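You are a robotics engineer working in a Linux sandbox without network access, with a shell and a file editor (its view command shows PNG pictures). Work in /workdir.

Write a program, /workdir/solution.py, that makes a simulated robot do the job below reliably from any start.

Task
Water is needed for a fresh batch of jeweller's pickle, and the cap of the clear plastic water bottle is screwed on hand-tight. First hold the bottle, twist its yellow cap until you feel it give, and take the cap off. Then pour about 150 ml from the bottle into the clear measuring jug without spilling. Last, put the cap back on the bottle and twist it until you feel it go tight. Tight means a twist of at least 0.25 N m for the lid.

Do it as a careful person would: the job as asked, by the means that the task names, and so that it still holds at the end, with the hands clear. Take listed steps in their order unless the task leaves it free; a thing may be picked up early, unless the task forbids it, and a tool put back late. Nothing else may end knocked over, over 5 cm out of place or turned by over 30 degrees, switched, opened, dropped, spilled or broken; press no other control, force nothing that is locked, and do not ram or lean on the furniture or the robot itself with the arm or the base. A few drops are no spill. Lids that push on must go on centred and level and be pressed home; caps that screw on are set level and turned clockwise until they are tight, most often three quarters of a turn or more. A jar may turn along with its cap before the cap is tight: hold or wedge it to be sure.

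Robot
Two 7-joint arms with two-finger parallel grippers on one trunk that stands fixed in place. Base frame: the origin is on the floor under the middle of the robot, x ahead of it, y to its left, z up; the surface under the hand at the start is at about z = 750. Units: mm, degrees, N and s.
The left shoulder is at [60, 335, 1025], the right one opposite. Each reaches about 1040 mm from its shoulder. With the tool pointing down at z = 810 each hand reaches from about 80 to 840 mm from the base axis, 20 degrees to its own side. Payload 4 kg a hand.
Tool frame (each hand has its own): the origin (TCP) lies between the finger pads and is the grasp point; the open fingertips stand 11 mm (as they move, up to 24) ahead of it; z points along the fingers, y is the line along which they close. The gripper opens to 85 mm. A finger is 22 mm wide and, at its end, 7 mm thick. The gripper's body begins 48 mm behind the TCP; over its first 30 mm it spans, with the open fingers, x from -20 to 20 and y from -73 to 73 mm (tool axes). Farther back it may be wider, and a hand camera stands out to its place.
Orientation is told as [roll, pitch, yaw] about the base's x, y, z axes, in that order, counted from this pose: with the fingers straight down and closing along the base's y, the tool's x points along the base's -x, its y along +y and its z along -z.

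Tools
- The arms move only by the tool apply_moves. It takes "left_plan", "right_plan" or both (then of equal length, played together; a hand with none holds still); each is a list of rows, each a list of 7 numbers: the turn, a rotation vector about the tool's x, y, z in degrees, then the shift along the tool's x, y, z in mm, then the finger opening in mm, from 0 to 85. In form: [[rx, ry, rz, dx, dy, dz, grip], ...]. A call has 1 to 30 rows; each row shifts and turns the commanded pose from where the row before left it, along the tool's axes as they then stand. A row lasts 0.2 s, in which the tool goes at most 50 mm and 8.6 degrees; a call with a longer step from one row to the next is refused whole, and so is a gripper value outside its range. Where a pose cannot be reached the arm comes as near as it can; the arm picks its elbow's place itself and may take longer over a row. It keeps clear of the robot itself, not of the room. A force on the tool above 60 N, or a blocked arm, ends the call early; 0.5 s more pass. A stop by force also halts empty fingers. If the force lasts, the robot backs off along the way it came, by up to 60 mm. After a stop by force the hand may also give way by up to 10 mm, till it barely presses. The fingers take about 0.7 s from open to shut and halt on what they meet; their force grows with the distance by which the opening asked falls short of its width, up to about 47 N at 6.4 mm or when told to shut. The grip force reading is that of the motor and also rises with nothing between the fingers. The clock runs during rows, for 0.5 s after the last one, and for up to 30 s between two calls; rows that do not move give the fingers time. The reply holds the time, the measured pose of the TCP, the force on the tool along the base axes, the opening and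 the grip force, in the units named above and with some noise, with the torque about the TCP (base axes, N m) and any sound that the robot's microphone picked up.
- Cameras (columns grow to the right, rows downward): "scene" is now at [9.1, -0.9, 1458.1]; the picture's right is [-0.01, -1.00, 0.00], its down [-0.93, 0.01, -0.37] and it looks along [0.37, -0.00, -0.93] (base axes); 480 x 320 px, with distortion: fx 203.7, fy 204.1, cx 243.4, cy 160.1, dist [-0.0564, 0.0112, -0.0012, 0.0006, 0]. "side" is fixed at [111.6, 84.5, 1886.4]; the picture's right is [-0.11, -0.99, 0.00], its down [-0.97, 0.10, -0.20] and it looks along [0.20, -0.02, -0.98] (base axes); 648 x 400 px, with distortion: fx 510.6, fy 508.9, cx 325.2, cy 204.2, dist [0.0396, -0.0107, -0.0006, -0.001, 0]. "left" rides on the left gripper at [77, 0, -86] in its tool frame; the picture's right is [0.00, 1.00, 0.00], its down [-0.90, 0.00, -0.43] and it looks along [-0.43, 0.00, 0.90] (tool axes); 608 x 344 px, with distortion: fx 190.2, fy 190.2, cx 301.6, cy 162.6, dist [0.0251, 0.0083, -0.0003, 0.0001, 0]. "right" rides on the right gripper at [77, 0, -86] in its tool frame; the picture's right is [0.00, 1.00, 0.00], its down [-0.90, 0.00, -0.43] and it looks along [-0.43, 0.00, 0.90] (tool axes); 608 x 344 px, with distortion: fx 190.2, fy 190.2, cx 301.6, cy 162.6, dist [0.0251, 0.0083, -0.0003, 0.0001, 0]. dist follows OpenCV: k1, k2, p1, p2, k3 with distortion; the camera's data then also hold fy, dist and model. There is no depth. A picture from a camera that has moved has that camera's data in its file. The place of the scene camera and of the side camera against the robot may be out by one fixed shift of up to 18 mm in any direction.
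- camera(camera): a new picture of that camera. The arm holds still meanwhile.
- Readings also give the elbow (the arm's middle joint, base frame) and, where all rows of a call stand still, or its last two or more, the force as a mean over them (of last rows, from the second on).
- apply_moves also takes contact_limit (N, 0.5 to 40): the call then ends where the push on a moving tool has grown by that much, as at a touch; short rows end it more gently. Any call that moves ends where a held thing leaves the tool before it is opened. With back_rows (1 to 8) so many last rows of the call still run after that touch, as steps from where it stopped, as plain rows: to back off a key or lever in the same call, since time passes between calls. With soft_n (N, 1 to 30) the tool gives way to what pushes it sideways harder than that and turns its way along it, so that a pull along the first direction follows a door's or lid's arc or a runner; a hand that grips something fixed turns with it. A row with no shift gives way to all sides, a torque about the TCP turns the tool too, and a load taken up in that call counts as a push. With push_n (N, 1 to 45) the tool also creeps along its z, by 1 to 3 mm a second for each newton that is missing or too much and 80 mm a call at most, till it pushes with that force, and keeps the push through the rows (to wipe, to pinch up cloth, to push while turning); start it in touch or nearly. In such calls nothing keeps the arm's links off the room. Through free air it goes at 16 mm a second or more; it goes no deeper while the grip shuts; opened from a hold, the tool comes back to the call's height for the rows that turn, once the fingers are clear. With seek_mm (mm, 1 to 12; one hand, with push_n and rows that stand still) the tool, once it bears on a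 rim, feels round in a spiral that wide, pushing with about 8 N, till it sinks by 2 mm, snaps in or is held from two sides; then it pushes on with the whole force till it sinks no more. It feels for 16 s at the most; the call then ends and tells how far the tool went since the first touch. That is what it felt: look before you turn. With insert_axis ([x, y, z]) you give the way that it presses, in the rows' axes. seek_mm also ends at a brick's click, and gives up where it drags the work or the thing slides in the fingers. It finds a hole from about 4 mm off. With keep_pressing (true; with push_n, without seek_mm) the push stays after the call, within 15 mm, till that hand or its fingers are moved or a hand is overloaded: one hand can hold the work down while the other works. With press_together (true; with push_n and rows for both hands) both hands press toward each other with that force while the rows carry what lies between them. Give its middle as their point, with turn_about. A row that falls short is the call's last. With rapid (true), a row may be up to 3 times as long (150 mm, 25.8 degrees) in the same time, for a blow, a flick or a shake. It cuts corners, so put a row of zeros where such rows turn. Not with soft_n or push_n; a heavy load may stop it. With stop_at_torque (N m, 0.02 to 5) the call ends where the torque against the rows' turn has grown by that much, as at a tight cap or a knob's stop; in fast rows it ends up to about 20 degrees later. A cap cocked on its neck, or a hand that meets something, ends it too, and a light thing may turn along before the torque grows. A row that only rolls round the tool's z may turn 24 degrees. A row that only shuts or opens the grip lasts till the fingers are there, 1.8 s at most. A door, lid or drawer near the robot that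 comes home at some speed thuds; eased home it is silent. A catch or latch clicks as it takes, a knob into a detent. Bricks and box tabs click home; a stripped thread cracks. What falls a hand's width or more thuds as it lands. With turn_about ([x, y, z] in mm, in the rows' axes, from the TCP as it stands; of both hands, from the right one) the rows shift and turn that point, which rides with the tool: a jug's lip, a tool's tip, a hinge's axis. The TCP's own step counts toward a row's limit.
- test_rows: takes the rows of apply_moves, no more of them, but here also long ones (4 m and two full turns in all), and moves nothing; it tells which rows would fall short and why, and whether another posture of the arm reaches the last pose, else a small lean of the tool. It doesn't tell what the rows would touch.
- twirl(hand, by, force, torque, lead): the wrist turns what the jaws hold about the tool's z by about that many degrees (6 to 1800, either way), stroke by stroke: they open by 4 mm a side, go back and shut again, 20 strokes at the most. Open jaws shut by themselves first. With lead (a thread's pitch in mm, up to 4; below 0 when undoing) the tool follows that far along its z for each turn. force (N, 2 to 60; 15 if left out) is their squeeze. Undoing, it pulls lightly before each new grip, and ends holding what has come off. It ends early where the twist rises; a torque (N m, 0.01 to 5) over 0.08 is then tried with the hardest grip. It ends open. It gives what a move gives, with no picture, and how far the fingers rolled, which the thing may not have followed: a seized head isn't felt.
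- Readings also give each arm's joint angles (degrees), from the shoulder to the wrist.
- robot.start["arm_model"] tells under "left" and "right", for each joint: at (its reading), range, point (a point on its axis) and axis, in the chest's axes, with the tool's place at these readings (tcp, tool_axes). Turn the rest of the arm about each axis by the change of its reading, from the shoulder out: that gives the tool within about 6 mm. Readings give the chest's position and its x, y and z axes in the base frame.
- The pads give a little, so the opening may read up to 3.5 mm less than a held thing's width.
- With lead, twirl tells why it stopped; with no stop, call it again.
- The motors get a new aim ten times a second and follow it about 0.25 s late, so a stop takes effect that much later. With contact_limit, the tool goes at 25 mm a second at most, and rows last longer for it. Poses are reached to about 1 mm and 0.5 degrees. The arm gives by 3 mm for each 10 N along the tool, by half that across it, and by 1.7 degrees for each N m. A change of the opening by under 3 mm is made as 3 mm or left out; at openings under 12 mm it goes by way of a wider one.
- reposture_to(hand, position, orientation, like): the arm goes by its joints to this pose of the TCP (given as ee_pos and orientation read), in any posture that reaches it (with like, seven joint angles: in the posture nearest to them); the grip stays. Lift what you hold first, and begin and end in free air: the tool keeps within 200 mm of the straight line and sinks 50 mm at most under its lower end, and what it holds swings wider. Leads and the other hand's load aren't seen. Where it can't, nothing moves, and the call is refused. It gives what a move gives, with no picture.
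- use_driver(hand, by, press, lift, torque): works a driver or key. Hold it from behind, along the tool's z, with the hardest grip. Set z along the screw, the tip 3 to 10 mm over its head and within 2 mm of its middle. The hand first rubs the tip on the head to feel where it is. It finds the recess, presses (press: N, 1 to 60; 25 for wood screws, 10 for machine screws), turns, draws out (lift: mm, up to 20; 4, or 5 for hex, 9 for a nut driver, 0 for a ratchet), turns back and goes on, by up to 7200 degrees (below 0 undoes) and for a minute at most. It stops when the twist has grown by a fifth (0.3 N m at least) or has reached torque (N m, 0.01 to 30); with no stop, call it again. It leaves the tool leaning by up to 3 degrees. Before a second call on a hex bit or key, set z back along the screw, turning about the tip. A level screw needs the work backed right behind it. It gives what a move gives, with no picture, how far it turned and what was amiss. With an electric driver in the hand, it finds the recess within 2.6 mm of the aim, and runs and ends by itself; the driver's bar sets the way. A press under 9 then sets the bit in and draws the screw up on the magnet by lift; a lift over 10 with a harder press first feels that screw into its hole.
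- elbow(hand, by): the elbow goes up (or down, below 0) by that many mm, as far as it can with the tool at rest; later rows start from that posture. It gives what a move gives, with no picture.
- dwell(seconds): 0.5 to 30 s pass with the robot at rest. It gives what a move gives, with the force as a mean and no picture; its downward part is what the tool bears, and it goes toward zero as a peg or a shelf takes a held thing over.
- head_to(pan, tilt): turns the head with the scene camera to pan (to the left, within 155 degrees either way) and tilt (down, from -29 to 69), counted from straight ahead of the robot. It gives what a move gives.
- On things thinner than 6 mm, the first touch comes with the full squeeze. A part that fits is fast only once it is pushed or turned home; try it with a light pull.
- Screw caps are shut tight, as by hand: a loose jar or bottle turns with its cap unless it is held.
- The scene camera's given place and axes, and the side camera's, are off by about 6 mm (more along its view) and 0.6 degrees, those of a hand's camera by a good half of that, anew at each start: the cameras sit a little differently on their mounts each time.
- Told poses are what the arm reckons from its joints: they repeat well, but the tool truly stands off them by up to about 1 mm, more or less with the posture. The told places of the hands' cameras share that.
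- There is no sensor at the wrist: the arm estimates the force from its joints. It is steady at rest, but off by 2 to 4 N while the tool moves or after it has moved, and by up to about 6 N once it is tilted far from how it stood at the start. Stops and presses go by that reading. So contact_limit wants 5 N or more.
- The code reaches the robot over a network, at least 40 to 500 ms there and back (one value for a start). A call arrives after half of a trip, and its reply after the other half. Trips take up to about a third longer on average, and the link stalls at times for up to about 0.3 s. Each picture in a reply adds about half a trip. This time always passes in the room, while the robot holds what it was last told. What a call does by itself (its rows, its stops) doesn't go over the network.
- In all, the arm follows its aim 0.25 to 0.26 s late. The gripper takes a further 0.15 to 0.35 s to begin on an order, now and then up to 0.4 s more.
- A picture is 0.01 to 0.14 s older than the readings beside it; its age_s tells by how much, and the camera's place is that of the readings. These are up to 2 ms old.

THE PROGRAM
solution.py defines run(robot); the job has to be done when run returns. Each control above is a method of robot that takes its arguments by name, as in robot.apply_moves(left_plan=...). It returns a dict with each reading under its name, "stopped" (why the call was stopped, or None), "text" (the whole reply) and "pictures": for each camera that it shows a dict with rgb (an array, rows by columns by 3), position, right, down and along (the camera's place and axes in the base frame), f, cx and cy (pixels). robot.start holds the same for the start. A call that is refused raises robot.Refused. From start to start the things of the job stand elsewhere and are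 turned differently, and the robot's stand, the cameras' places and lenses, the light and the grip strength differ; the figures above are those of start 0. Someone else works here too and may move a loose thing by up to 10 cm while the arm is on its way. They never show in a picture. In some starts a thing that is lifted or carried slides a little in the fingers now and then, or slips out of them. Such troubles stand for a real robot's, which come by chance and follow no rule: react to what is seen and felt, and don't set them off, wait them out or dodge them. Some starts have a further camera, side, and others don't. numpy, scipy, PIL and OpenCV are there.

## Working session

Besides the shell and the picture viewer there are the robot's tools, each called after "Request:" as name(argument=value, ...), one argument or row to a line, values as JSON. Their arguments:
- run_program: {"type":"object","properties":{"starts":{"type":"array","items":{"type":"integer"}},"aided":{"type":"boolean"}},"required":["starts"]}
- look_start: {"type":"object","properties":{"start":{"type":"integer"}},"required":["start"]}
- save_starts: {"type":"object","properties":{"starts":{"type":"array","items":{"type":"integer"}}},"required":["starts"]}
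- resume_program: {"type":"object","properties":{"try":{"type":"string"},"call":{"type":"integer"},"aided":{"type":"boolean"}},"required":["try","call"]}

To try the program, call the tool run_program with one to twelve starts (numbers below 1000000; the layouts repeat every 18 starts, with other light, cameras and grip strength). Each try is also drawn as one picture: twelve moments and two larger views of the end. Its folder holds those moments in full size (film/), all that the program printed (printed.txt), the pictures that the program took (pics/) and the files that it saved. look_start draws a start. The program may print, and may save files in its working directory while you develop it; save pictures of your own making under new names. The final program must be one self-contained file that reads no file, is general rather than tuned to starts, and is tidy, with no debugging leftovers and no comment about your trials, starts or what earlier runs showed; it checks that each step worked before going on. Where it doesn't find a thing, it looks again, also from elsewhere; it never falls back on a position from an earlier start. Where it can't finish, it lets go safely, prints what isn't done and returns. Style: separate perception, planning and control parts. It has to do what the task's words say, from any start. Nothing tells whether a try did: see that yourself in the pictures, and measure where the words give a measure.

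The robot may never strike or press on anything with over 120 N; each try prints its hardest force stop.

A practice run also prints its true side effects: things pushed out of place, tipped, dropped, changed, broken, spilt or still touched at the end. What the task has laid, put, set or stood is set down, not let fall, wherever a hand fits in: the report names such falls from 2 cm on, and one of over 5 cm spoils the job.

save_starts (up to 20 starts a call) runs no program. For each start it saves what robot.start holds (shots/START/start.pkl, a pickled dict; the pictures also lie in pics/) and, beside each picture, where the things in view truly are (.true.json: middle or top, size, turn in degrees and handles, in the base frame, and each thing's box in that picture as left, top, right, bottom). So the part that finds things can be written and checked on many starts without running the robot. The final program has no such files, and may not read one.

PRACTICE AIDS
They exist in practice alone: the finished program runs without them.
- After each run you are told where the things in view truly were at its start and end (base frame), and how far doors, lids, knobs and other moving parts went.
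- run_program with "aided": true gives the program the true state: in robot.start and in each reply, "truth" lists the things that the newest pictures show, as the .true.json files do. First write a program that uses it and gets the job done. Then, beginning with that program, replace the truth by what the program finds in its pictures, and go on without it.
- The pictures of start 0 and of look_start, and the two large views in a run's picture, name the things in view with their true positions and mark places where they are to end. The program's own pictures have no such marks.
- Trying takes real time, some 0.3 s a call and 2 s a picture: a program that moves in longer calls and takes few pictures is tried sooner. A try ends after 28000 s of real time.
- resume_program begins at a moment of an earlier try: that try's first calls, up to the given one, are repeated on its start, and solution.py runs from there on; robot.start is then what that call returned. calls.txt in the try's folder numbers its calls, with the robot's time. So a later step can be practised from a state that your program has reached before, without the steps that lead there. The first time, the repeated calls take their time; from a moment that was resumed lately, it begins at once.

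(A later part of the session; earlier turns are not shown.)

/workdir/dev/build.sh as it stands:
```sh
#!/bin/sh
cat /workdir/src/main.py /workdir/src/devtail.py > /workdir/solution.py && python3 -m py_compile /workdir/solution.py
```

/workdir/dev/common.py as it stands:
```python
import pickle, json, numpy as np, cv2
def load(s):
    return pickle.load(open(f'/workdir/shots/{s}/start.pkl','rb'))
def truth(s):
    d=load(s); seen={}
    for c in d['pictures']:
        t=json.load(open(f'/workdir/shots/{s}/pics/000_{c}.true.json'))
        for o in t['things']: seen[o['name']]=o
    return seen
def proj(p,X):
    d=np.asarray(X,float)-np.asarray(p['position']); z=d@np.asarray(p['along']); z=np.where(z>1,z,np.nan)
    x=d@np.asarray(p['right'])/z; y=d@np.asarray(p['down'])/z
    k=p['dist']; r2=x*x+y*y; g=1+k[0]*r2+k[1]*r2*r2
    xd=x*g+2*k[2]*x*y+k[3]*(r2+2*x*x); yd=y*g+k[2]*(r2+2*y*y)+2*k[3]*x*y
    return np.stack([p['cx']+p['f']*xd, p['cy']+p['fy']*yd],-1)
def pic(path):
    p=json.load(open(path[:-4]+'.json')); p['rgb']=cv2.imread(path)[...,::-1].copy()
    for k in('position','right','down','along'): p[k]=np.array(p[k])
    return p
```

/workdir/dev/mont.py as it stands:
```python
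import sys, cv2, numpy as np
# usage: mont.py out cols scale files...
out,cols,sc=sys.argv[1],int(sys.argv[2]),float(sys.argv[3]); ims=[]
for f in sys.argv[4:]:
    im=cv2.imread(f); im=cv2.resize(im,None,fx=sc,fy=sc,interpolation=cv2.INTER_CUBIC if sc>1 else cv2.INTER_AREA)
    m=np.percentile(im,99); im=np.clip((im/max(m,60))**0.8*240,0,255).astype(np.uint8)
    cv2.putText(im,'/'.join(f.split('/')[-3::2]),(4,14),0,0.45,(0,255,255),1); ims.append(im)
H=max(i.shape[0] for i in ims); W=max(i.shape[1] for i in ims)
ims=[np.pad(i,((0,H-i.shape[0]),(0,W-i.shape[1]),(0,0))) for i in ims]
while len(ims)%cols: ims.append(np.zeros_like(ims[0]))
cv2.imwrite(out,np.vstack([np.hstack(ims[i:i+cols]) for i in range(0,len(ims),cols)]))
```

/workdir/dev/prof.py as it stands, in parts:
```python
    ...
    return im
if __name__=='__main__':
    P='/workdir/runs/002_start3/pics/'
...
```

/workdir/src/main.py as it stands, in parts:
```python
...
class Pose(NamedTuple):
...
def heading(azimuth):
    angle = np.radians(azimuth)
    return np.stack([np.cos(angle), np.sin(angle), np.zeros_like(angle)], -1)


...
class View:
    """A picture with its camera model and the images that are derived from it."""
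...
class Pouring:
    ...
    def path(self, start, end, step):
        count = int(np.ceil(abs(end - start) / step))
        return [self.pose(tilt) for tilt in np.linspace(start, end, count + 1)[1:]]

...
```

```bash
cd /workdir/runs; ls 008_start3; cut -c1-210 008_start3/log.txt
```

```text
calls.txt
film
film.png
log.txt
pics
printed.txt
rec.json
solution.py
1 L head_ pan=0 tilt=62 t=1 p 341.2 158.7 1181.8 o 0 0 0 F 0 0 0 M 0.01 0.01 0 w 85.2 q 31 2 -0 79 0 98 149 | M 0.0 w 85.2
2 cam scene bottle 274 76 856 y-170 t0 jug 308 -180 822 y-98 t0 lid 274 76 960 y-170 t0
      # jug first [315.0 -185.0] 0.866
3 R repos  t=12 p 315 -184.9 1079.9 o 0.1 -0.2 -149.8 F 0.4 1.1 1 M -0.02 0.05 0.02 w 85.2 q 29 -2 -0 102 0 80 1 | M -0.02 w 85.2
4 cam right bottle 274 76 856 y-170 t0 jug 308 -180 822 y-98 t0 lid 274 76 960 y-170 t0
      # jug above [310.0 -180.0] 0.941
5 R repos  t=15 p 310.2 -369.7 1129.6 o -0.1 0 171.4 F 0.9 0.5 -0.2 M 0.24 0.24 0.23 w 85.2 q -8 -8 1 99 0 90 1 | M -0.02 w 85.2
      # cap guess [277.7 78.0]
6 L repos  t=20 p 277.6 78.3 1049.8 o 0.1 0 65.3 F -0.1 -0.3 0.7 M 0.09 -0.08 0.05 w 85.2 q 42 4 -7 101 0 74 65 | M 0.21 w 85.2
7 cam left bottle 274 76 856 y-170 t0 jug 308 -180 822 y-98 t0 lid 274 76 960 y-170 t0
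      # cap seen left [274.3 75.6]
8 L repos  t=28 p 277.5 77.9 1049.7 o 0.2 0.1 -164.3 F -0.3 1 0.1 M -0.24 -0.21 -0.02 w 85.2 q 46 4 -3 102 0 74 -65 | M 0.22 w 85.2
9 cam left bottle 274 76 856 y-170 t0 jug 308 -180 822 y-98 t0 lid 274 76 960 y-170 t0
      # cap seen left [274.1 76.3]
      # cap left [274.0 75.9] [0.2 -0.4]
      # work place [274.0 75.9] -100.0
10 L apply3  t=30 p 278.1 77.4 1130.3 o 0.3 0.1 -164.4 F -0.8 0.2 0.3 M -0.08 -0.24 -0.11 w 85.2 q 46 2 -3 88 0 89 -65 | M 0.22 w 85.2
11 L repos  t=40 p 292.9 184.5 1129.8 o 0.5 74.9 80.7 F -1.1 -1.9 0.3 M -0.08 -0.05 -0.09 w 85.2 q -27 14 2 122 128 -104 -35 | M 0.06 w 85.2
12 L apply7  t=42 p 293.4 184.5 1005.9 o 0.2 75.3 79.9 F 0.2 -1.3 1.3 M -0.13 -0.05 -0.13 w 85.2 q -27 32 1 129 130 -88 -14 | M 0.07 w 85.2
13 cam left bottle 274 76 856 y-170 t0 jug 308 -180 822 y-98 t0 lid 274 76 960 y-170 t0
      # approach [-2.7 -10.6 -6.8]
14 L apply5  t=44 p 287.9 149.7 930.6 o 0.4 74.9 80.4 F 0.7 -0.2 1.5 M -0.03 0.12 -0.08 w 85.2 q -23 44 -1 134 123 -75 -2 | M 0.07 w 85.2
15 cam left bottle 274 76 856 y-170 t0 jug 308 -180 822 y-98 t0 lid 274 76 960 y-170 t0
      # approach [-3.4 -13.9 -7.6]
16 L apply4  t=46 p 281.6 115.1 871.1 o -1.5 74.9 78.5 F -0.7 -0.8 2.4 M 0.06 0.1 0.04 w 85.2 q -20 56 -4 136 114 -66 10 | M 0.09 w 85.2
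17 cam left bottle 274 76 856 y-170 t0 jug 308 -180 822 y-98 t0 lid 274 76 960 y-170 t0
      # approach [-4.7 -19.4 -6.8]
18 L apply9 contact=10 t=49 p 273.5 76.4 856 o 0.5 74.8 80.4 F 0.6 -1.1 2 M -0.04 0.1 -0.22 w 85.2 q -15 60 -8 137 105 -62 15 | M 0.1 w 85.2
19 L apply1  t=51 p 273.8 76.6 856.5 o 0.3 75 80.2 F 0.7 -0.7 4.8 M -0.1 0.01 -0.19 w 58.8 q -16 60 -8 137 105 -63 15 | M 0.09 w 85.2
20 cam left bottle 274 76 856 y-171 t0 jug 308 -180 822 y-98 t0 lid 274 76 960 y-171 t0
      # held None
21 R repos  t=55 p 274 76.2 1050 o 0.1 -0.1 -52.8 F 1.4 0.4 1 M 0.08 0.33 0.36 w 85.2 q 62 21 -0 80 0 79 65 | M -0.21 w 58.8
22 cam right bottle 274 76 856 y-171 t0 jug 308 -180 822 y-98 t0 lid 274 76 960 y-171 t0
      # cap seen right [272.1 77.2]
23 R repos  t=63 p 274.2 75.8 1050.1 o -0.2 0 177.3 F -0.7 -1.1 0.4 M 0.41 0.05 0.17 w 85.2 q 63 21 1 80 -0 79 -64 | M -0.24 w 58.8
24 cam right bottle 273 75 856 y-171 t0 jug 308 -180 822 y-98 t0 lid 273 75 960 y-171 t0
      # cap seen right [275.8 75.0]
      # cap right [273.4 75.2] [2.4 0.1]
25 R apply2  t=64 p 273.3 74.9 1001.3 o -0.2 -0.1 177.3 F -0.2 1.3 -0.3 M 0.09 -0.07 0.23 w 46.5 q 62 22 1 87 -0 71 -64 | M -0.18 w 58.8
26 R apply6 contact=10 t=66 p 273.1 75.4 975.5 o -0.2 -0.1 177.3 F 0 1.6 1.7 M -0.13 -0.01 0.21 w 46.5 q 62 24 1 90 -0 66 -64 | M -0.3 w 58.8
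27 R apply1  t=67 p 273.2 75.3 976 o -0.2 0 177.3 F 0 1.6 1.7 M -0.11 0 0.23 w 46.5 q 62 24 1 90 -0 66 -64 | M -0.3 w 58.8
28 R apply1  t=69 p 273 75.2 977.1 o -0.1 0.3 177.4 F -0.6 1.8 4 M 0.08 0.11 0.14 w 31.5 q 63 24 1 90 -0 66 -65 | M -0.16 w 58.8
29 R apply3  t=70 p 273 75.2 977.1 o -0.1 0.3 177.4 F -0.5 1.8 4.1 M 0.08 0.1 0.12 w 31.5 q 63 24 1 90 -0 67 -65 | M -0.2 w 58.8
30 R apply15  t=74 p 273.3 74.8 977.5 o 0.5 0.3 -152.4 F -1 1 2.4 M 0.08 -0.03 0.04 w 31.5 q 58 24 -6 89 3 67 -38 | M -0.1 w 58.8
31 R apply3  t=75 p 273.2 74.9 977.5 o 0.3 0.2 -152.4 F -0.7 0.5 2.4 M 0.19 0.06 0.07 w 31.5 q 58 24 -6 89 3 67 -37 | M -0.1 w 58.8
32 R apply13  t=78 p 273.5 75.2 978.5 o 0.7 0.1 -52.6 F -0.8 0.3 4.1 M 0.55 0.09 0.33 w 31.5 q 42 26 -30 89 14 68 53 | M -0.16 w 58.8
33 R apply1  t=79 p 273.8 74.7 977.7 o 0 0 -52.6 F -0.5 1.3 0.5 M 0 -0.07 0.33 w 44.5 q 42 27 -30 89 14 68 53 | M -0.02 w 58.8
34 R apply9  t=82 p 272.9 75 977.4 o 0.1 0.4 177.1 F -0.4 1.2 1.4 M 0.09 0.01 0.14 w 44.5 q 98 31 57 91 -26 73 -40 | M 0.01 w 58.8
35 R apply1  t=83 p 274.7 75.4 978.7 o -0.6 0.4 177.9 F -0.9 -0.2 0.5 M 0.06 -0.04 0.12 w 44.5 q 98 30 56 91 -26 72 -39 | M -0.06 w 58.8
36 R apply1  t=85 p 274.3 75.1 978.9 o -0.5 0.4 177.8 F -1.4 -0.2 0.3 M -0.05 -0.05 0.13 w 31.5 q 98 30 56 91 -26 72 -39 | M -0.04 w 58.8
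37 R apply17  t=89 p 272.7 75.4 980.4 o -0.1 0.5 -52.2 F -2.1 1.5 0.5 M -0.01 0.47 -0.02 w 31.5 q 78 24 24 90 -11 68 76 | M 0.01 w 58.8
38 R apply1  t=90 p 273.9 74.9 980.3 o 0.7 0.3 -52.4 F 1.1 -0.8 -1 M 0.24 0.12 0.16 w 44.5 q 79 24 24 91 -10 67 75 | M 0.05 w 58.8
39 R apply9  t=93 p 273.8 74.9 980.8 o -0.8 0.3 177.5 F 1.4 1.5 1.2 M -0.03 0.13 0.34 w 44.5 q 102 33 65 92 -31 74 -35 | M -0.01 w 58.8
40 R apply1  t=94 p 272.7 75.4 979.5 o -0.2 -0.6 178.2 F 1.1 0.2 -0.3 M 0.22 0.21 0.22 w 44.5 q 101 34 64 91 -31 76 -34 | M 0.08 w 58.8
41 R apply1  t=96 p 273.3 75.4 979.8 o -0.2 -0.5 178.1 F -0.4 -0.3 -0.1 M 0.03 0.04 0.23 w 31.5 q 101 34 64 91 -31 76 -35 | M 0.05 w 58.8
42 R apply17  t=100 p 272.9 75 982.1 o -0.2 0.1 -51.9 F -0.3 0.2 -0.4 M 0.24 0.09 0.22 w 31.5 q 82 25 30 90 -13 69 78 | M 0.26 w 58.8
43 R apply8 contact=10 t=102 p 272.8 75.5 995.5 o -0.2 0.1 -52 F 0.1 -0.2 0.8 M 0.26 -0.06 -0.01 w 31.5 q 82 24 30 88 -13 71 78 | M 0.13 w 58.8
44 R apply3  t=103 p 273.4 74.7 1022.1 o -0.2 0.1 -52 F 0.1 0 0.3 M 0.27 0.14 0.06 w 31.5 q 83 23 32 85 -12 76 78 | M 0.13 w 58.8
45 cam right bottle 273 75 856 y-171 t0 jug 308 -180 822 y-98 t0 lid 274 75 1005 y-142 t0
46 cam left bottle 273 75 856 y-171 t0 jug 308 -180 822 y-98 t0 lid 273 75 1005 y-142 t0
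47 R apply1  t=104 p 273.5 74.8 1050.4 o -0.2 0.1 -52 F 0.2 -0.5 0.4 M 0.2 0.01 0.17 w 31.5 q 83 22 31 81 -12 81 77 | M 0.12 w 58.8
48 R repos  t=109 p 310.1 -370 1049.7 o 0.2 0.1 -123.5 F -0.1 0.1 1 M 0.15 0.07 0.09 w 31.5 q -8 -7 1 112 0 74 66 | M 0.02 w 58.8
49 L apply5  t=111 p 273.5 76.4 856.5 o 0.2 75.1 80.1 F -1.2 -1.6 4.7 M -0.08 -0.12 -0.03 w 58.8 q -16 61 -8 137 105 -63 16 | M 0.08 w 31.5
50 cam left bottle 273 75 856 y-171 t0 jug 308 -180 822 y-98 t0 lid 310 -370 1033 y147 t1
      # level 122.0 0.0587 365.7 [-7.7 -31.7 -8.9]
51 cam right bottle 273 75 856 y-171 t0 jug 308 -180 822 y-98 t0 lid 310 -370 1033 y147 t1
      # jug standby [220.0 -230.0] 0.282
52 L apply3  t=113 p 273.9 76.7 865.7 o 0.3 75 80.3 F 0.6 -2.5 -3.5 M -0.16 0.04 -0.34 w 58.8 q -16 59 -9 138 105 -63 14 | M 0.09 w 31.5
53 cam left bottle 274 76 866 y-171 t0 jug 308 -180 822 y-98 t0 lid 310 -370 1033 y147 t1
54 L apply8  t=115 p 273.9 75.8 1025.6 o 0.2 74.9 80.1 F -0.1 -1 -3.2 M -0.15 0.14 -0.36 w 58.8 q -18 26 -11 138 113 -76 -18 | M 0.11 w 31.5
55 L apply24  t=121 p 250.3 -228.6 1010.1 o -0.6 74.8 59.7 F 0.6 -0.9 -1.1 M 0.02 0.08 -0.24 w 58.8 q 24 43 -26 104 98 -56 -38 | M 0.2 w 31.5
56 L apply5  t=122 p 250.8 -228.4 1010.4 o -0.9 75 59.3 F 0.9 -1.3 -1.1 M 0.05 0.04 -0.28 w 58.8 q 24 43 -26 104 98 -56 -38 | M 0.2 w 31.5
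57 cam left bottle 250 -229 1010 y169 t0 jug 308 -180 822 y-98 t0 lid 310 -370 1033 y147 t1
      # level 122.0 0.0651 365.7 [-17.3 -25.7 -8.6]
58 L apply16  t=127 p 338 -229.3 979.8 o -54.5 18.6 13.8 F -0.7 -1.3 -2.9 M 0.11 0.08 -0.04 w 58.8 q 31 32 -24 110 77 -23 25 | M 0.23 w 31.5
59 cam right bottle 338 -230 979 y157 t63 jug 308 -180 822 y-98 t0 lid 310 -370 1033 y147 t1
60 cam left bottle 338 -230 979 y157 t63 jug 308 -180 822 y-98 t0 lid 310 -370 1033 y147 t1
61 cam scene bottle 338 -230 980 y157 t63 jug 308 -180 822 y-98 t0 lid 310 -370 1033 y147 t1
      # jug late (([205.0 -115.0] 0.431) ([310.0 -190.0] 0.523) ([315.0 -180.0] 0.936))
62 L apply30  t=134 p 344.5 -228.2 949.4 o -59.5 -0.9 13 F -1.2 -1.5 -3.3 M -0.05 0.04 0.07 w 58.8 q 52 32 -2 119 36 -34 73 | M 0.21 w 31.5
63 L apply1  t=135 p 344.1 -228.8 948.7 o -59.5 -1.2 13 F -1.1 -1.6 -4.2 M -0.19 0.08 0.12 w 58.8 q 52 32 -1 120 36 -34 73 | M 0.21 w 31.5
64 L dwell seconds=4 t=140 p 344.3 -229 948.1 o -59.5 -1.2 13 F -0.9 -0.9 -2.7 M -0.1 0.14 0.08 w 58.8 q 52 32 -1 120 36 -34 73 | M 0.23 w 31.5
65 cam left bottle 344 -230 947 y120 t84 jug 308 -180 822 y-98 t0 lid 310 -370 1033 y147 t1
66 L apply24  t=146 p 250.1 -228.3 1011.4 o -0.4 74.8 59.7 F 1.4 -1.5 -1.1 M -0.02 -0.08 -0.31 w 58.8 q 22 44 -30 104 100 -53 -39 | M 0.2 w 31.5
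67 L apply5  t=147 p 249.9 -228.5 1011 o -0.5 74.8 59.6 F 1 -2.1 -1.9 M -0.14 -0.02 -0.28 w 58.8 q 22 44 -30 104 100 -53 -39 | M 0.21 w 31.5
68 cam left bottle 249 -230 1011 y169 t0 jug 308 -180 822 y-98 t0 lid 310 -370 1033 y147 t1
      # level 105.0 0.0649 313.7 [-17.5 -26.9 -8.6]
      # poured 51.9 onset 78.5 tilt 83.7 83.6 corr 2.43
69 L apply18  t=152 p 340.1 -229.3 972.8 o -55.8 13.4 13 F -0.4 -2.3 -1 M 0.31 0.06 -0.05 w 58.8 q 31 32 -25 112 64 -21 42 | M 0.19 w 31.5
70 cam right bottle 340 -230 972 y152 t69 jug 308 -180 822 y-98 t0 lid 310 -370 1033 y147 t1
71 cam left bottle 340 -230 972 y152 t68 jug 308 -180 822 y-98 t0 lid 310 -370 1033 y147 t1
72 cam scene bottle 340 -230 972 y152 t68 jug 308 -180 822 y-98 t0 lid 310 -370 1033 y147 t1
      # jug late (([125.0 -185.0] 0.355) ([310.0 -190.0] 0.448) ([315.0 -180.0] 0.84))
73 L apply30  t=159 p 344.8 -228.1 939.8 o -60.4 -5.6 13.2 F -1.6 -1 -1.9 M -0.02 -0.04 0.2 w 58.8 q 55 33 0 121 28 -37 83 | M 0.12 w 31.5
74 L dwell seconds=4 t=164 p 344.8 -228.1 939.9 o -60.4 -5.6 13.2 F -1.6 -1 -1.5 M -0.03 -0.06 0.2 w 58.8 q 55 33 0 121 28 -37 83 | M 0.11 w 31.5
75 cam left bottle 345 -229 939 y100 t88 jug 308 -180 822 y-98 t0 lid 310 -370 1033 y147 t1
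76 L apply26  t=170 p 250.4 -228.3 1010.9 o -1.2 75 58.6 F 0.3 -0.2 -0.6 M -0.04 -0.09 -0.13 w 58.8 q 18 46 -36 103 104 -49 -40 | M 0.01 w 31.5
77 L apply5  t=172 p 250.2 -228.5 1011.1 o -1.4 74.9 58.4 F 0.2 -0.3 -0.4 M -0.02 -0.11 -0.12 w 58.8 q 18 46 -36 103 104 -49 -40 | M 0.01 w 31.5
78 cam left bottle 250 -230 1011 y169 t0 jug 308 -180 822 y-98 t0 lid 310 -370 1033 y147 t1
      # level 74.5 0.0391 220.4 [-17.8 -25.2 -8.2]
      # poured 145.2 onset 83.7 tilt 88.1 88.1 corr 2.64
79 L apply24  t=178 p 272.3 76.8 1024.6 o 0.2 74.9 80.2 F -0.8 -1.2 0.5 M 0.13 -0.13 0.07 w 58.8 q -30 28 -27 138 114 -69 -21 | M 0.04 w 31.5
80 L apply8  t=180 p 272.5 76.1 876.4 o 2 75.1 82 F -1.1 -1.7 0.3 M 0.1 0 0.22 w 58.8 q -25 59 -22 138 108 -52 8 | M 0.02 w 31.5
81 L apply10 contact=8 t=182 p 273.7 76.5 857.3 o 0.1 74.9 80.1 F 0.5 -1.6 -0.8 M -0.1 -0.03 -0.13 w 58.8 q -25 63 -21 137 107 -51 12 | M 0.02 w 31.5
82 L apply5  t=184 p 273.6 76.5 857.5 o 0 74.9 79.9 F 0.5 -1.5 -0.8 M -0.11 -0.03 -0.13 w 58.8 q -25 63 -21 137 107 -51 12 | M 0.02 w 31.5
83 cam left bottle 273 75 857 y-171 t0 jug 308 -180 822 y-98 t0 lid 310 -370 1033 y147 t1
      # level 74.0 0.0322 218.9 [-7.6 -31.9 -9.0]
84 R repos  t=188 p 272.4 75.2 1049.6 o 0.1 0.3 -52.1 F -0.3 0 1.2 M 0.45 -0.07 0.23 w 31.5 q 61 21 -2 80 0 79 65 | M -0.16 w 58.8
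85 R apply1  t=189 p 273.4 74.5 1022.6 o -0.2 -0.1 -51.7 F 0.3 -1 0.5 M 0.47 0.15 0.34 w 31.5 q 61 22 -2 84 1 75 66 | M -0.16 w 58.8
86 cam right bottle 273 76 857 y-171 t0 jug 308 -180 822 y-98 t0 lid 274 75 1006 y-141 t0
87 cam left bottle 273 76 857 y-171 t0 jug 308 -180 822 y-98 t0 lid 274 75 1006 y-141 t0
88 R apply4  t=191 p 272.9 75.1 991.7 o -0.3 -0.1 -51.7 F -0.4 -0.6 1.9 M 0.19 0.07 0.2 w 31.5 q 60 23 -2 87 1 70 65 | M -0.15 w 58.8
89 R apply18 contact=6 t=195 p 273 74.8 980.2 o 0 0 -52 F 1.1 1 0.3 M 0.15 0.03 0.15 w 31.5 q 60 24 -3 89 1 67 65 | M -0.06 w 58.8
      >> stopped in row 18 (right hand): the force on the tool changed by as much as was asked; the commanded pose now lies on the row's line, as far along as the tool got
90 R apply4 push_n=5 t=197 p 273 75.3 980.1 o 0 0 -52 F 1.4 0.1 5.5 M 0.03 -0.08 0.18 w 31.5 q 60 24 -3 89 1 67 65 | M -0.08 w 58.8
91 cam left bottle 273 76 857 y-171 t0 jug 308 -180 822 y-98 t0 lid 273 75 963 y-141 t0
92 R apply3  t=198 p 273 75.3 980.1 o 0 0.1 -52 F 1.4 0.2 5.5 M 0.04 -0.06 0.18 w 31.5 q 60 24 -3 89 1 67 65 | M -0.08 w 58.8
93 R apply26 stop_at=0.45 t=204 p 272.8 75.3 978.5 o -0.2 -0.2 178 F 0.6 -0.3 3 M 0.29 -0.07 0.09 w 31.5 q 79 24 25 90 -11 68 -54 | M -0.09 w 58.8
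94 R apply3  t=206 p 272.8 75.6 978.5 o -0.1 -0.2 178 F 0.6 0 3.2 M 0.3 -0.02 0.11 w 31.5 q 79 24 25 90 -11 68 -54 | M -0.1 w 58.8
      # twist 130.0 -0.07
95 R apply1  t=207 p 272.4 75.1 977 o -0.1 -0.2 178 F 1 -0.2 -0.7 M 0.03 0.22 0.17 w 44.5 q 79 24 25 90 -11 68 -54 | M -0.16 w 58.8
96 R apply9  t=209 p 272.8 74.5 977.2 o -0.1 0.1 -52 F 0.6 0.2 0.8 M 0.05 0.3 0.25 w 44.5 q 30 33 -53 88 27 72 42 | M -0.19 w 58.8
97 R apply1  t=210 p 272.7 76.5 978.4 o -0.2 0.1 -52.2 F 0.3 -0.3 0.1 M 0.27 0.06 0.28 w 44.5 q 30 33 -52 88 27 72 42 | M -0.21 w 58.8
98 R apply1  t=212 p 272.5 76.7 978.4 o -0.4 0.3 -52.2 F 0 -0.5 0.7 M 0.31 -0.01 0.32 w 31.5 q 30 33 -52 88 27 73 42 | M -0.17 w 58.8
99 R apply3  t=213 p 272.5 76.7 978.4 o -0.4 0.3 -52.2 F 0 -0.4 0.8 M 0.32 -0.01 0.32 w 31.5 q 30 33 -52 88 27 73 42 | M -0.17 w 58.8
100 R apply30 stop_at=0.45 t=220 p 273 76.7 978.3 o -0.4 0.3 -112 F 1.3 3.3 0.2 M 0.25 0.17 0.35 w 31.5 q 38 28 -36 88 17 69 -10 | M -0.27 w 58.8
101 R apply30 stop_at=0.45 t=226 p 273.2 76.2 977.9 o -0.3 -0.2 -172 F 3 0.4 0.6 M 0.3 -0.16 0.28 w 31.5 q 47 26 -23 89 10 68 -63 | M -0.23 w 58.8
102 R apply5 stop_at=0.45 t=228 p 273.1 75.8 977.7 o -0.4 -0.2 178.7 F 2.6 1 0.6 M 0.2 -0.32 0.6 w 31.5 q 48 25 -21 89 9 67 -72 | M -0.37 w 58.8
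103 R apply3  t=230 p 273.1 75.8 977.7 o -0.4 -0.2 178.7 F 2.6 1.1 0.7 M 0.17 -0.32 0.59 w 31.5 q 48 25 -21 89 9 67 -72 | M -0.36 w 58.8
      # twist 259.1 0.27
104 R apply1  t=231 p 272.3 76.1 978.4 o -0.2 -0.3 177.9 F 0.6 0.5 1.1 M 0.3 -0.11 0.34 w 44.5 q 48 25 -20 89 9 68 -72 | M -0.12 w 58.8
105 R apply9  t=234 p 273.3 76.3 978.8 o -0.5 0.4 -52.1 F 0.3 0.6 0.6 M 0.22 -0.06 0.14 w 44.5 q 27 36 -59 87 31 75 38 | M -0.14 w 58.8
106 R apply1  t=234 p 273.1 75.8 977.6 o 0.2 0.5 -51.3 F 0.2 0 0.8 M 0.21 0.04 0.17 w 44.5 q 26 36 -60 88 32 74 39 | M -0.13 w 58.8
107 R apply1  t=236 p 273.1 75.8 977.8 o 0.2 0.5 -51.3 F 0 0 1 M 0.29 -0.04 0.14 w 31.5 q 26 36 -60 88 32 74 39 | M -0.11 w 58.8
108 R apply3  t=237 p 273.1 75.8 977.8 o 0.2 0.5 -51.3 F 0 0 1 M 0.28 -0.03 0.13 w 31.5 q 26 36 -60 88 32 74 39 | M -0.09 w 58.8
109 R apply30 stop_at=0.45 t=239 p 271.9 75.6 978.3 o 0.4 0.3 -54.9 F -0.5 0 1.7 M 0.19 -0.18 0.19 w 31.5 q 27 35 -59 88 31 73 35 | M -0.35 w 58.8
      >> stopped in row 3 (right hand): the torque grew by the amount asked; the commanded pose is now the measured one
110 R apply3  t=240 p 271.9 75.6 978.2 o 0.3 0.4 -54.9 F -0.7 0 2.2 M 0.2 -0.16 0.17 w 31.5 q 27 35 -59 88 31 73 36 | M -0.34 w 58.8
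      # twist 263.6 0.04
111 R apply30 stop_at=0.45 t=241 p 271.6 75.6 978.7 o 0.2 0.3 -56.8 F -0.3 -0.5 0.4 M 0.13 0 0.47 w 31.5 q 27 35 -58 88 30 73 34 | M -0.26 w 58.8
      >> stopped in row 3 (right hand): the torque grew by the amount asked; the commanded pose is now the measured one
112 R apply3  t=242 p 271.6 75.5 978.4 o 0.2 0.3 -57 F -0.7 0.3 -0.2 M 0.09 -0.01 0.36 w 31.5 q 27 35 -58 88 30 73 34 | M -0.18 w 58.8
      # twist 265.7 0.23
113 R apply30 stop_at=0.45 t=245 p 271.4 75.3 978.5 o 0.2 0.4 -64.7 F 0.6 0.5 0.2 M 0.25 0.17 0.34 w 31.5 q 28 34 -56 89 29 73 27 | M -0.33 w 58.8
      >> stopped in row 5 (right hand): the torque grew by the amount asked; the commanded pose is now the measured one
114 R apply3  t=246 p 271.4 75.4 978 o 0.2 0.3 -64.7 F 0.9 0.6 -0.7 M 0.25 0.16 0.32 w 31.5 q 28 34 -56 89 29 73 27 | M -0.31 w 58.8
      # twist 273.4 0.19
115 R apply30 stop_at=0.45 t=248 p 271.1 75.6 978.4 o 0.1 0.3 -67.4 F 0.4 0 1.5 M -0.01 0.15 0.41 w 31.5 q 29 34 -55 88 28 72 25 | M -0.24 w 58.8
      >> stopped in row 3 (right hand): the torque grew by the amount asked; the commanded pose is now the measured one
116 R apply3  t=249 p 271 75.6 978.4 o 0.1 0.3 -67.5 F 0.5 0.3 1.8 M 0.01 0.15 0.43 w 31.5 q 29 34 -55 88 28 72 25 | M -0.26 w 58.8
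      # twist 276.2 0.3
117 R apply30 stop_at=0.45 t=250 p 270.5 75.9 978.8 o 0 0.3 -68.8 F 1 2 1.6 M -0.08 0.17 0.1 w 31.5 q 29 33 -54 88 28 72 24 | M -0.11 w 58.5
      >> stopped in row 3 (right hand): the torque grew by the amount asked; the commanded pose is now the measured one
118 R apply3  t=251 p 270.7 75.8 979.1 o 0.1 0.3 -69.1 F 0.9 1.3 2 M -0.02 0.11 -0.06 w 31.5 q 29 33 -54 88 28 72 24 | M -0.04 w 58.5
      # twist 277.8 -0.19
119 R apply30 stop_at=0.45 t=252 p 270.2 76.2 978.8 o 0.1 0.3 -71.4 F 1.3 0.4 2.7 M 0.21 0.02 0.09 w 31.5 q 29 33 -54 88 27 72 22 | M -0.1 w 58
      >> stopped in row 4 (right hand): the torque grew by the amount asked; the commanded pose is now the measured one
120 R apply3  t=254 p 270.1 76.1 978.8 o 0.1 0.3 -71.4 F 1 0.1 3.2 M 0.22 0.02 0.09 w 31.5 q 29 33 -54 88 27 72 22 | M -0.1 w 58
      # twist 280.1 -0.04
121 R apply30 stop_at=0.45 t=255 p 269.4 76.2 978.9 o 0 0.2 -72.8 F -0.3 -0.8 1.8 M 0.14 0.13 0.6 w 31.5 q 30 33 -53 88 27 72 20 | M -0.58 w 58
      >> stopped in row 3 (right hand): the torque grew by the amount asked; the commanded pose is now the measured one
122 R apply3  t=256 p 269.7 76.1 978.7 o -0.1 0.3 -72.9 F -0.5 -0.8 1 M 0.14 0.14 0.62 w 31.5 q 30 33 -53 88 27 72 20 | M -0.57 w 58
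      # twist 281.6 0.49
123 R apply1  t=258 p 269.8 76.1 978.7 o -0.1 0.3 -73.4 F 0.4 -0.6 0.7 M 0.19 0.16 0.25 w 50.5 q 30 33 -53 88 27 72 20 | M -0.18 w 58
124 R apply3  t=259 p 270 76.3 1050.9 o -0.1 0.4 -73.4 F 1.1 -1.1 1.2 M 0.32 0.19 0.08 w 50.5 q 30 29 -54 79 24 83 24 | M -0.19 w 58
125 cam left bottle 270 76 858 y-180 t0 jug 308 -180 822 y-98 t0 lid 270 76 961 y-61 t0
126 R repos  t=262 p 300 -420.2 1130.4 o -0.1 0.1 160 F 1.2 0.2 0.7 M 0.07 0.22 0.22 w 50.5 q -22 -8 -1 98 -0 90 1 | M -0.18 w 58
127 L apply1  t=264 p 269.6 76.1 858 o 0 75 73.8 F -0.5 -0.7 1.7 M -0.01 0.02 -0.15 w 85.2 q -22 61 -20 133 115 -54 4 | M 0.29 w 50.5
128 L apply19  t=268 p 293.4 184.7 1129.1 o -0.3 74.7 79.3 F 1 -1 0.6 M -0.07 -0.01 -0.48 w 85.2 q -40 15 -16 121 129 -100 -38 | M 0.37 w 50.5
```

View /workdir/runs/008_start3/film.png

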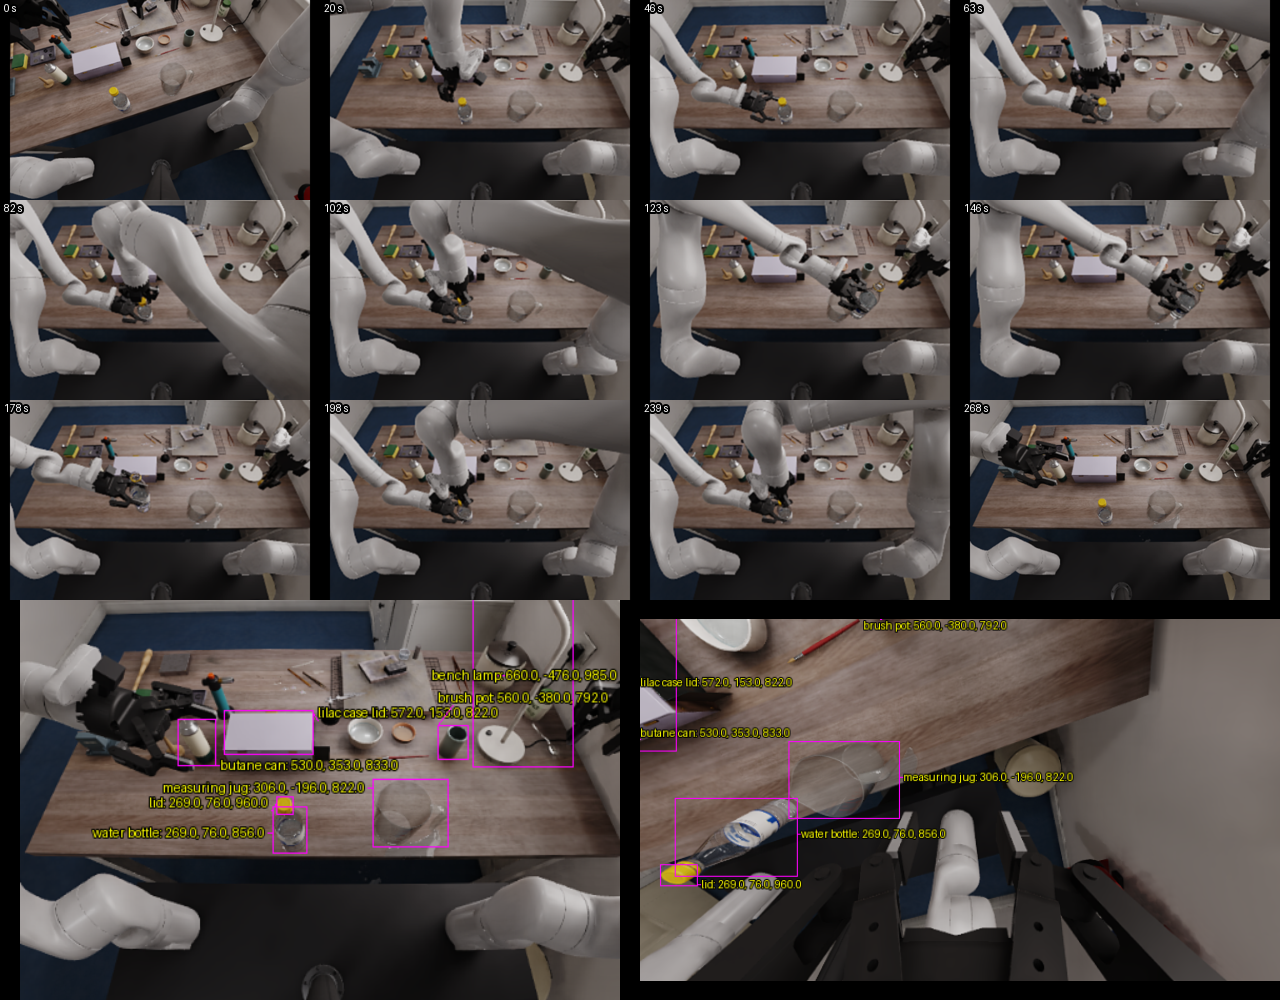

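```bash
cd /workdir/runs; python3 - <<'E'
import json
for r in json.load(open('008_start3/rec.json')):
    if r['n'] in range(28,33) or r['n'] in range(92,124):
        q=r['r']; print(r['n'],'Lyaw',q['left_orientation'],q['left_ee_pos'],'LM',q['left_moment'][2],'RM',q['right_moment'][2],'Ryaw',q['right_orientation'][2],q['left_grip_force'],q['right_grip_force'])
E
grep -E '#|>>|cam ' 008_start0/log.txt | cut -c1-150 | head -30; P=008_start3/pics; ls $P | grep png | tr '\n' ' '; python3 ../dev/mont.py ../dev/m0.png 3 0.9 $P/004_right.png $P/007_left.png $P/013_left.png $P/017_left.png $P/020_left.png $P/045_right.png $P/050_left.png $P/051_right.png $P/059_right.png $P/060_left.png $P/078_left.png $P/125_left.png
```

```text
28 Lyaw [0.4, 75.0, 80.3] [273.6, 76.2, 856.5] LM -0.16 RM 0.14 Ryaw 177.4 42.4 42.8
29 Lyaw [0.4, 75.0, 80.3] [273.6, 76.2, 856.5] LM -0.2 RM 0.12 Ryaw 177.4 42.3 42.4
30 Lyaw [0.6, 75.0, 80.7] [273.9, 76.0, 856.5] LM -0.1 RM 0.04 Ryaw -152.4 42.8 42.6
31 Lyaw [0.4, 75.0, 80.4] [273.9, 76.1, 856.5] LM -0.1 RM 0.07 Ryaw -152.4 42.1 43.4
32 Lyaw [0.4, 75.2, 80.5] [273.9, 76.3, 856.5] LM -0.16 RM 0.33 Ryaw -52.6 43.2 43.3
92 Lyaw [-0.1, 74.8, 79.8] [273.4, 77.0, 856.5] LM -0.08 RM 0.18 Ryaw -52.0 42.4 42.4
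93 Lyaw [-0.1, 74.8, 79.8] [273.3, 77.0, 856.5] LM -0.09 RM 0.09 Ryaw 178.0 42.4 42.1
94 Lyaw [-0.1, 74.9, 79.8] [273.3, 77.1, 856.5] LM -0.1 RM 0.11 Ryaw 178.0 41.7 43.1
95 Lyaw [0.1, 74.8, 80.0] [273.5, 77.0, 856.5] LM -0.16 RM 0.17 Ryaw 178.0 41.7 0.0
96 Lyaw [0.1, 74.7, 80.1] [273.5, 77.1, 856.6] LM -0.19 RM 0.25 Ryaw -52.0 42.1 0.1
97 Lyaw [0.1, 74.7, 80.0] [273.5, 77.1, 856.6] LM -0.21 RM 0.28 Ryaw -52.2 42.4 0.1
98 Lyaw [0.1, 74.8, 80.0] [273.5, 77.1, 856.6] LM -0.17 RM 0.32 Ryaw -52.2 42.1 43.0
99 Lyaw [0.1, 74.7, 80.0] [273.5, 77.1, 856.6] LM -0.17 RM 0.32 Ryaw -52.2 42.0 43.0
100 Lyaw [-0.5, 74.6, 79.4] [273.0, 77.2, 857.1] LM -0.27 RM 0.35 Ryaw -112.0 42.2 42.7
101 Lyaw [-0.9, 75.0, 78.7] [272.7, 77.3, 857.1] LM -0.23 RM 0.28 Ryaw -172.0 42.0 42.4
102 Lyaw [-0.9, 74.9, 78.4] [272.6, 77.2, 857.0] LM -0.37 RM 0.6 Ryaw 178.7 42.2 43.2
103 Lyaw [-1.0, 74.9, 78.4] [272.6, 77.2, 857.0] LM -0.36 RM 0.59 Ryaw 178.7 42.4 42.0
104 Lyaw [0.2, 74.7, 80.1] [273.7, 77.4, 856.5] LM -0.12 RM 0.34 Ryaw 177.9 42.5 0.1
105 Lyaw [0.1, 74.7, 80.1] [273.4, 77.3, 856.7] LM -0.14 RM 0.14 Ryaw -52.1 42.2 0.2
106 Lyaw [0.1, 74.7, 80.0] [273.5, 77.3, 856.8] LM -0.13 RM 0.17 Ryaw -51.3 42.2 0.0
107 Lyaw [0.0, 74.7, 79.9] [273.4, 77.2, 856.7] LM -0.11 RM 0.14 Ryaw -51.3 41.6 42.9
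108 Lyaw [-0.1, 74.7, 79.9] [273.4, 77.2, 856.7] LM -0.09 RM 0.13 Ryaw -51.3 42.1 43.3
109 Lyaw [-0.8, 74.7, 78.4] [273.0, 77.3, 857.2] LM -0.35 RM 0.19 Ryaw -54.9 42.6 42.9
110 Lyaw [-0.5, 74.8, 78.7] [272.9, 77.2, 857.1] LM -0.34 RM 0.17 Ryaw -54.9 41.9 42.3
111 Lyaw [-0.4, 74.8, 78.5] [272.2, 77.1, 857.6] LM -0.26 RM 0.47 Ryaw -56.8 41.6 42.9
112 Lyaw [-0.4, 74.8, 78.2] [272.2, 77.0, 857.2] LM -0.18 RM 0.36 Ryaw -57.0 42.3 43.0
113 Lyaw [-0.4, 74.8, 77.2] [272.0, 76.8, 857.4] LM -0.33 RM 0.34 Ryaw -64.7 42.2 42.8
114 Lyaw [-0.4, 74.8, 77.2] [272.2, 76.8, 856.9] LM -0.31 RM 0.32 Ryaw -64.7 41.7 42.8
115 Lyaw [-0.2, 74.9, 76.2] [271.7, 76.5, 857.4] LM -0.24 RM 0.41 Ryaw -67.4 42.0 42.9
116 Lyaw [-0.2, 74.9, 76.1] [271.7, 76.5, 857.4] LM -0.26 RM 0.43 Ryaw -67.5 41.4 42.8
117 Lyaw [0.0, 74.9, 76.3] [270.8, 76.2, 857.8] LM -0.11 RM 0.1 Ryaw -68.8 40.1 42.7
118 Lyaw [-0.4, 74.9, 75.5] [271.3, 76.1, 858.0] LM -0.04 RM -0.06 Ryaw -69.1 40.5 42.8
119 Lyaw [-0.5, 75.0, 74.3] [270.7, 76.1, 857.8] LM -0.1 RM 0.09 Ryaw -71.4 40.1 42.5
120 Lyaw [-0.4, 75.0, 74.4] [270.5, 76.0, 857.8] LM -0.1 RM 0.09 Ryaw -71.4 39.5 42.5
121 Lyaw [0.1, 75.1, 73.9] [269.1, 75.9, 857.7] LM -0.58 RM 0.6 Ryaw -72.8 39.2 42.7
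122 Lyaw [0.3, 75.1, 74.0] [269.3, 76.0, 857.4] LM -0.57 RM 0.62 Ryaw -72.9 39.8 42.5
123 Lyaw [0.0, 75.0, 74.3] [269.3, 76.0, 857.4] LM -0.18 RM 0.25 Ryaw -73.4 39.5 0.1
2 cam scene bottle 392 246 856 y14 t0 jug 385 -220 822 y-81 t0 lid 392 246 960 y14 t0
      # jug first [385.0 -225.0] 0.772
4 cam right bottle 392 246 856 y14 t0 jug 385 -220 822 y-81 t0 lid 392 246 960 y14 t0
      # jug above [390.0 -220.0] 1.31
      # cap guess [394.0 250.3]
7 cam left bottle 392 246 856 y14 t0 jug 385 -220 822 y-81 t0 lid 392 246 960 y14 t0
      # cap seen left [394.9 248.7]
9 cam left bottle 392 246 856 y14 t0 jug 385 -220 822 y-81 t0 lid 392 246 960 y14 t0
      # cap seen left [388.5 247.6]
      # cap left [392.0 246.7] [-1.4 -3.3]
      # work place [392.0 186.7] -90.0
11 cam left bottle 392 246 856 y14 t0 jug 385 -220 822 y-81 t0 lid 392 246 960 y14 t0
      # shift check [388.8 246.9]
15 cam left bottle 392 246 865 y14 t0 jug 385 -220 822 y-81 t0 lid 392 246 969 y14 t0
17 cam left bottle 391 186 864 y14 t0 jug 385 -220 822 y-81 t0 lid 391 186 968 y14 t0
24 cam left bottle 392 186 856 y14 t0 jug 385 -220 822 y-81 t0 lid 392 186 960 y14 t0
      # approach [3.1 -42.8 -45.1]
28 cam left bottle 392 186 856 y14 t0 jug 385 -220 822 y-81 t0 lid 392 186 960 y14 t0
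29 cam scene bottle 392 186 856 y14 t0 jug 385 -220 822 y-81 t0 lid 392 186 960 y14 t0
30 cam right bottle 392 186 856 y14 t0 jug 385 -220 822 y-81 t0 lid 392 186 960 y14 t0
      # cap guess [413.0 191.0]
32 cam left bottle 392 186 856 y14 t0 jug 385 -220 822 y-81 t0 lid 392 186 960 y14 t0
      # cap seen left [394.6 188.2]
34 cam left bottle 392 186 856 y14 t0 jug 385 -220 822 y-81 t0 lid 392 186 960 y14 t0
      # cap seen left [388.8 188.1]
      # cap left [391.7 186.8] [-1.2 -3.0]
      # work place [391.7 186.8] -90.0
38 cam left bottle 392 186 856 y14 t0 jug 385 -220 822 y-81 t0 lid 392 186 960 y14 t0
      # approach [2.9 -37.4 -40.0]
43 cam left bottle 392 186 856 y14 t0 jug 385 -220 822 y-81 t0 lid 392 186 960 y14 t0
000_left.png 000_right.png 000_scene.png 000_side.png 002_scene.png 005_right.png 009_left.png 012_left.png 017_left.png 019_left.png 022_left.png 025_left.png 028_right.png 031_right.png 058_right.png 059_left.png 064_left.png 065_right.png 067_left.png 073_left.png 075_right.png 076_left.png 077_scene.png 082_left.png 086_left.png 088_right.png 089_left.png 090_scene.png 094_left.png 097_left.png 103_left.png 107_right.png 108_left.png 112_left.png 151_left.png [ WARN:0@0.015] global loadsave.cpp:275 findDecoder imread_('008_start3/pics/004_right.png'): can't open/read file: check file path/integrity
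Traceback (most recent call last):
  File "/workdir/runs/../dev/mont.py", line 5, in <module>
    im=cv2.imread(f); im=cv2.resize(im,None,fx=sc,fy=sc,interpolation=cv2.INTER_CUBIC if sc>1 else cv2.INTER_AREA)
                         ~~~~~~~~~~^^^^^^^^^^^^^^^^^^^^^^^^^^^^^^^^^^^^^^^^^^^^^^^^^^^^^^^^^^^^^^^^^^^^^^^^^^^^^^^
cv2.error: OpenCV(4.12.0) /io/opencv/modules/imgproc/src/resize.cpp:4208: error: (-215:Assertion failed) !ssize.empty() in function 'resize'
```

View /workdir/dev/m0.png

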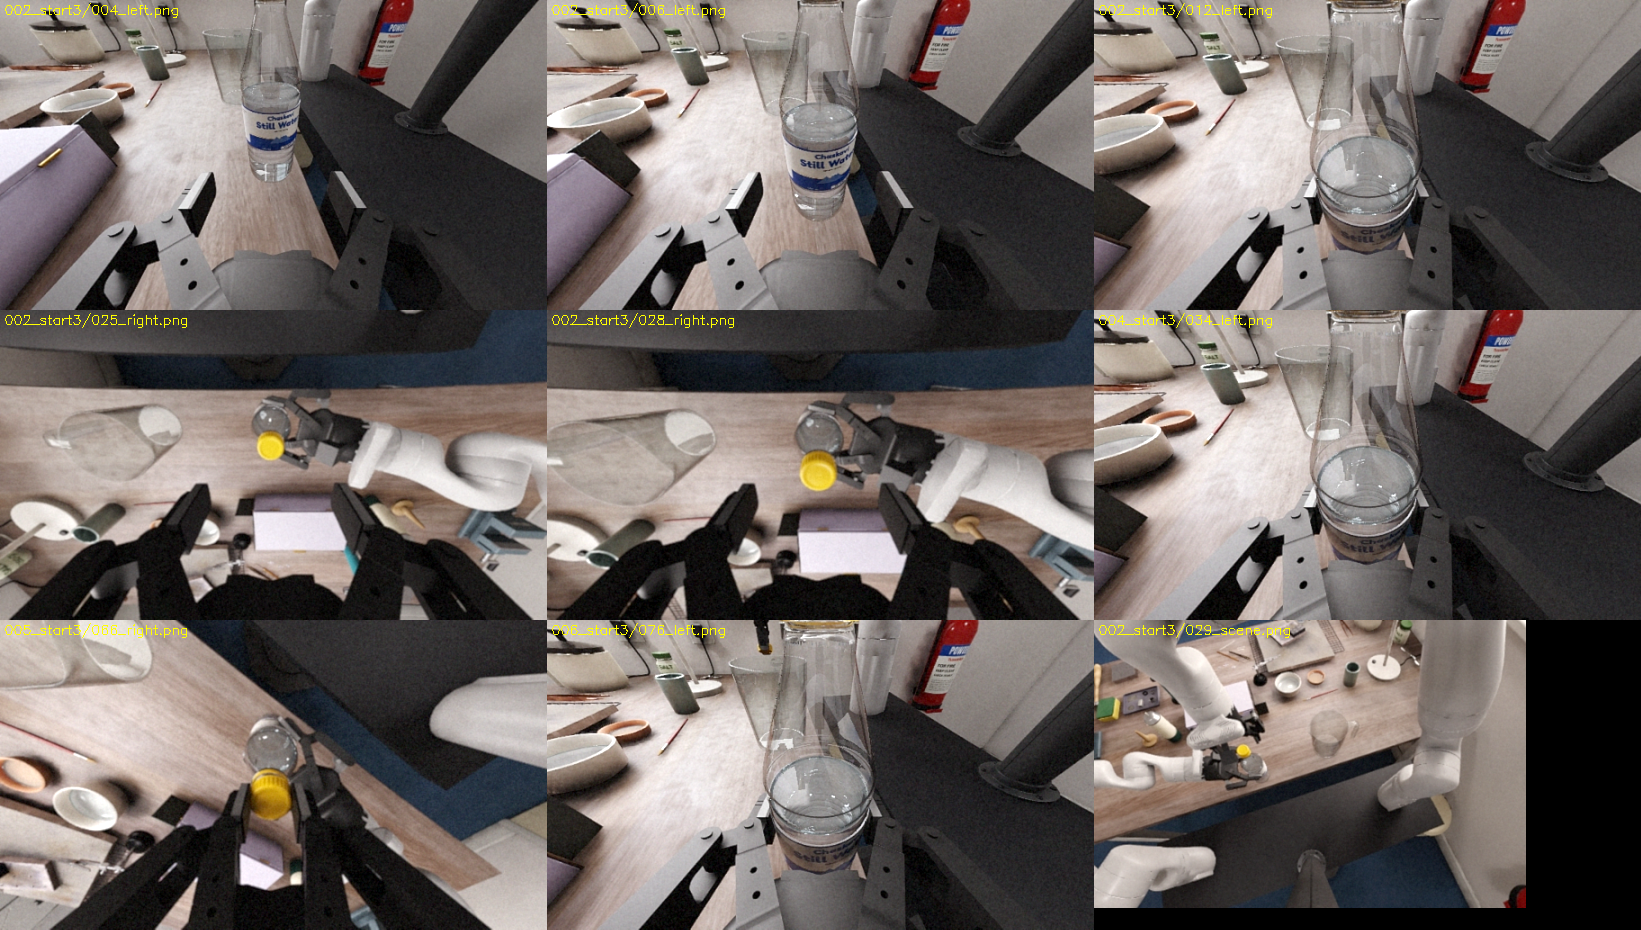

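```bash
cd /workdir/dev; cat > runlib.py <<'E'
import sys,glob,json,os,numpy as np,cv2
sys.path.insert(0,'/workdir/src')
from common import pic
import main as M
def rundir(name): return name if os.path.isdir(name) else glob.glob('/workdir/runs/*'+name)[-1]
def shots(name):
    """my call number -> (file, record)"""
    d=rundir(name); rec=[r for r in json.load(open(d+'/rec.json')) if r['name']=='camera']
    fs=sorted((f for f in glob.glob(d+'/pics/*.png') if not os.path.basename(f).startswith('000')),key=lambda f:int(os.path.basename(f).split('_')[0]))
    return {r['n']:(f,r) for r,f in zip(rec,fs)}
def view(f): return M.View(pic(f))
def tr(r,name):
    for o in r['truth']:
        if o['name'].endswith(name):
            c=np.array(o['centre'],float)
            if name=='jug': c-=16*M.heading(o['yaw'])
            return c,o
    return None,None
def pose(r,h):
    return M.Pose(np.array(r['r'][h+'_ee_pos']),M.Rotation.from_euler('xyz',r['r'][h+'_orientation'],degrees=True).as_matrix()@M.FINGERS_DOWN)
def tile(ims,cols,out='/workdir/dev/m0.png'):
    H=max(i.shape[0] for i in ims); W=max(i.shape[1] for i in ims)
    ims=[np.pad(i,((0,H-i.shape[0]),(0,W-i.shape[1]),(0,0))) for i in ims]
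    while len(ims)%cols: ims.append(np.zeros_like(ims[0]))
    cv2.imwrite(out,np.vstack([np.hstack(ims[i:i+cols]) for i in range(0,len(ims),cols)])[...,::-1])
def show(rgb,sc=1,label='',box=None):
    im=np.asarray(rgb,np.float32); m=max(np.percentile(im,99),60)
    if box: im=im[box[1]:box[3],box[0]:box[2]]
    im=cv2.resize(im,None,fx=sc,fy=sc,interpolation=cv2.INTER_CUBIC if sc>1 else cv2.INTER_AREA)
    im=np.ascontiguousarray(np.clip((np.maximum(im,0)/m)**0.8*240,0,255).astype(np.uint8)); cv2.putText(im,label,(4,14),0,0.45,(255,255,0),1); return im
if __name__=='__main__':
    # runlib.py cols scale run:n,n,n ...
    cols,sc=int(sys.argv[1]),float(sys.argv[2]); ims=[]
    for a in sys.argv[3:]:
        name,ns=a.split(':'); S=shots(name)
        for n in ns.split(','): ims.append(show(pic(S[int(n)][0])['rgb'],sc,name+':'+n))
    tile(ims,cols)
E
python3 runlib.py 3 0.9 008_start3:4,7,13,17,20,45,50,51,59,60,78 008_start0:24
```

```text
(no output)
```

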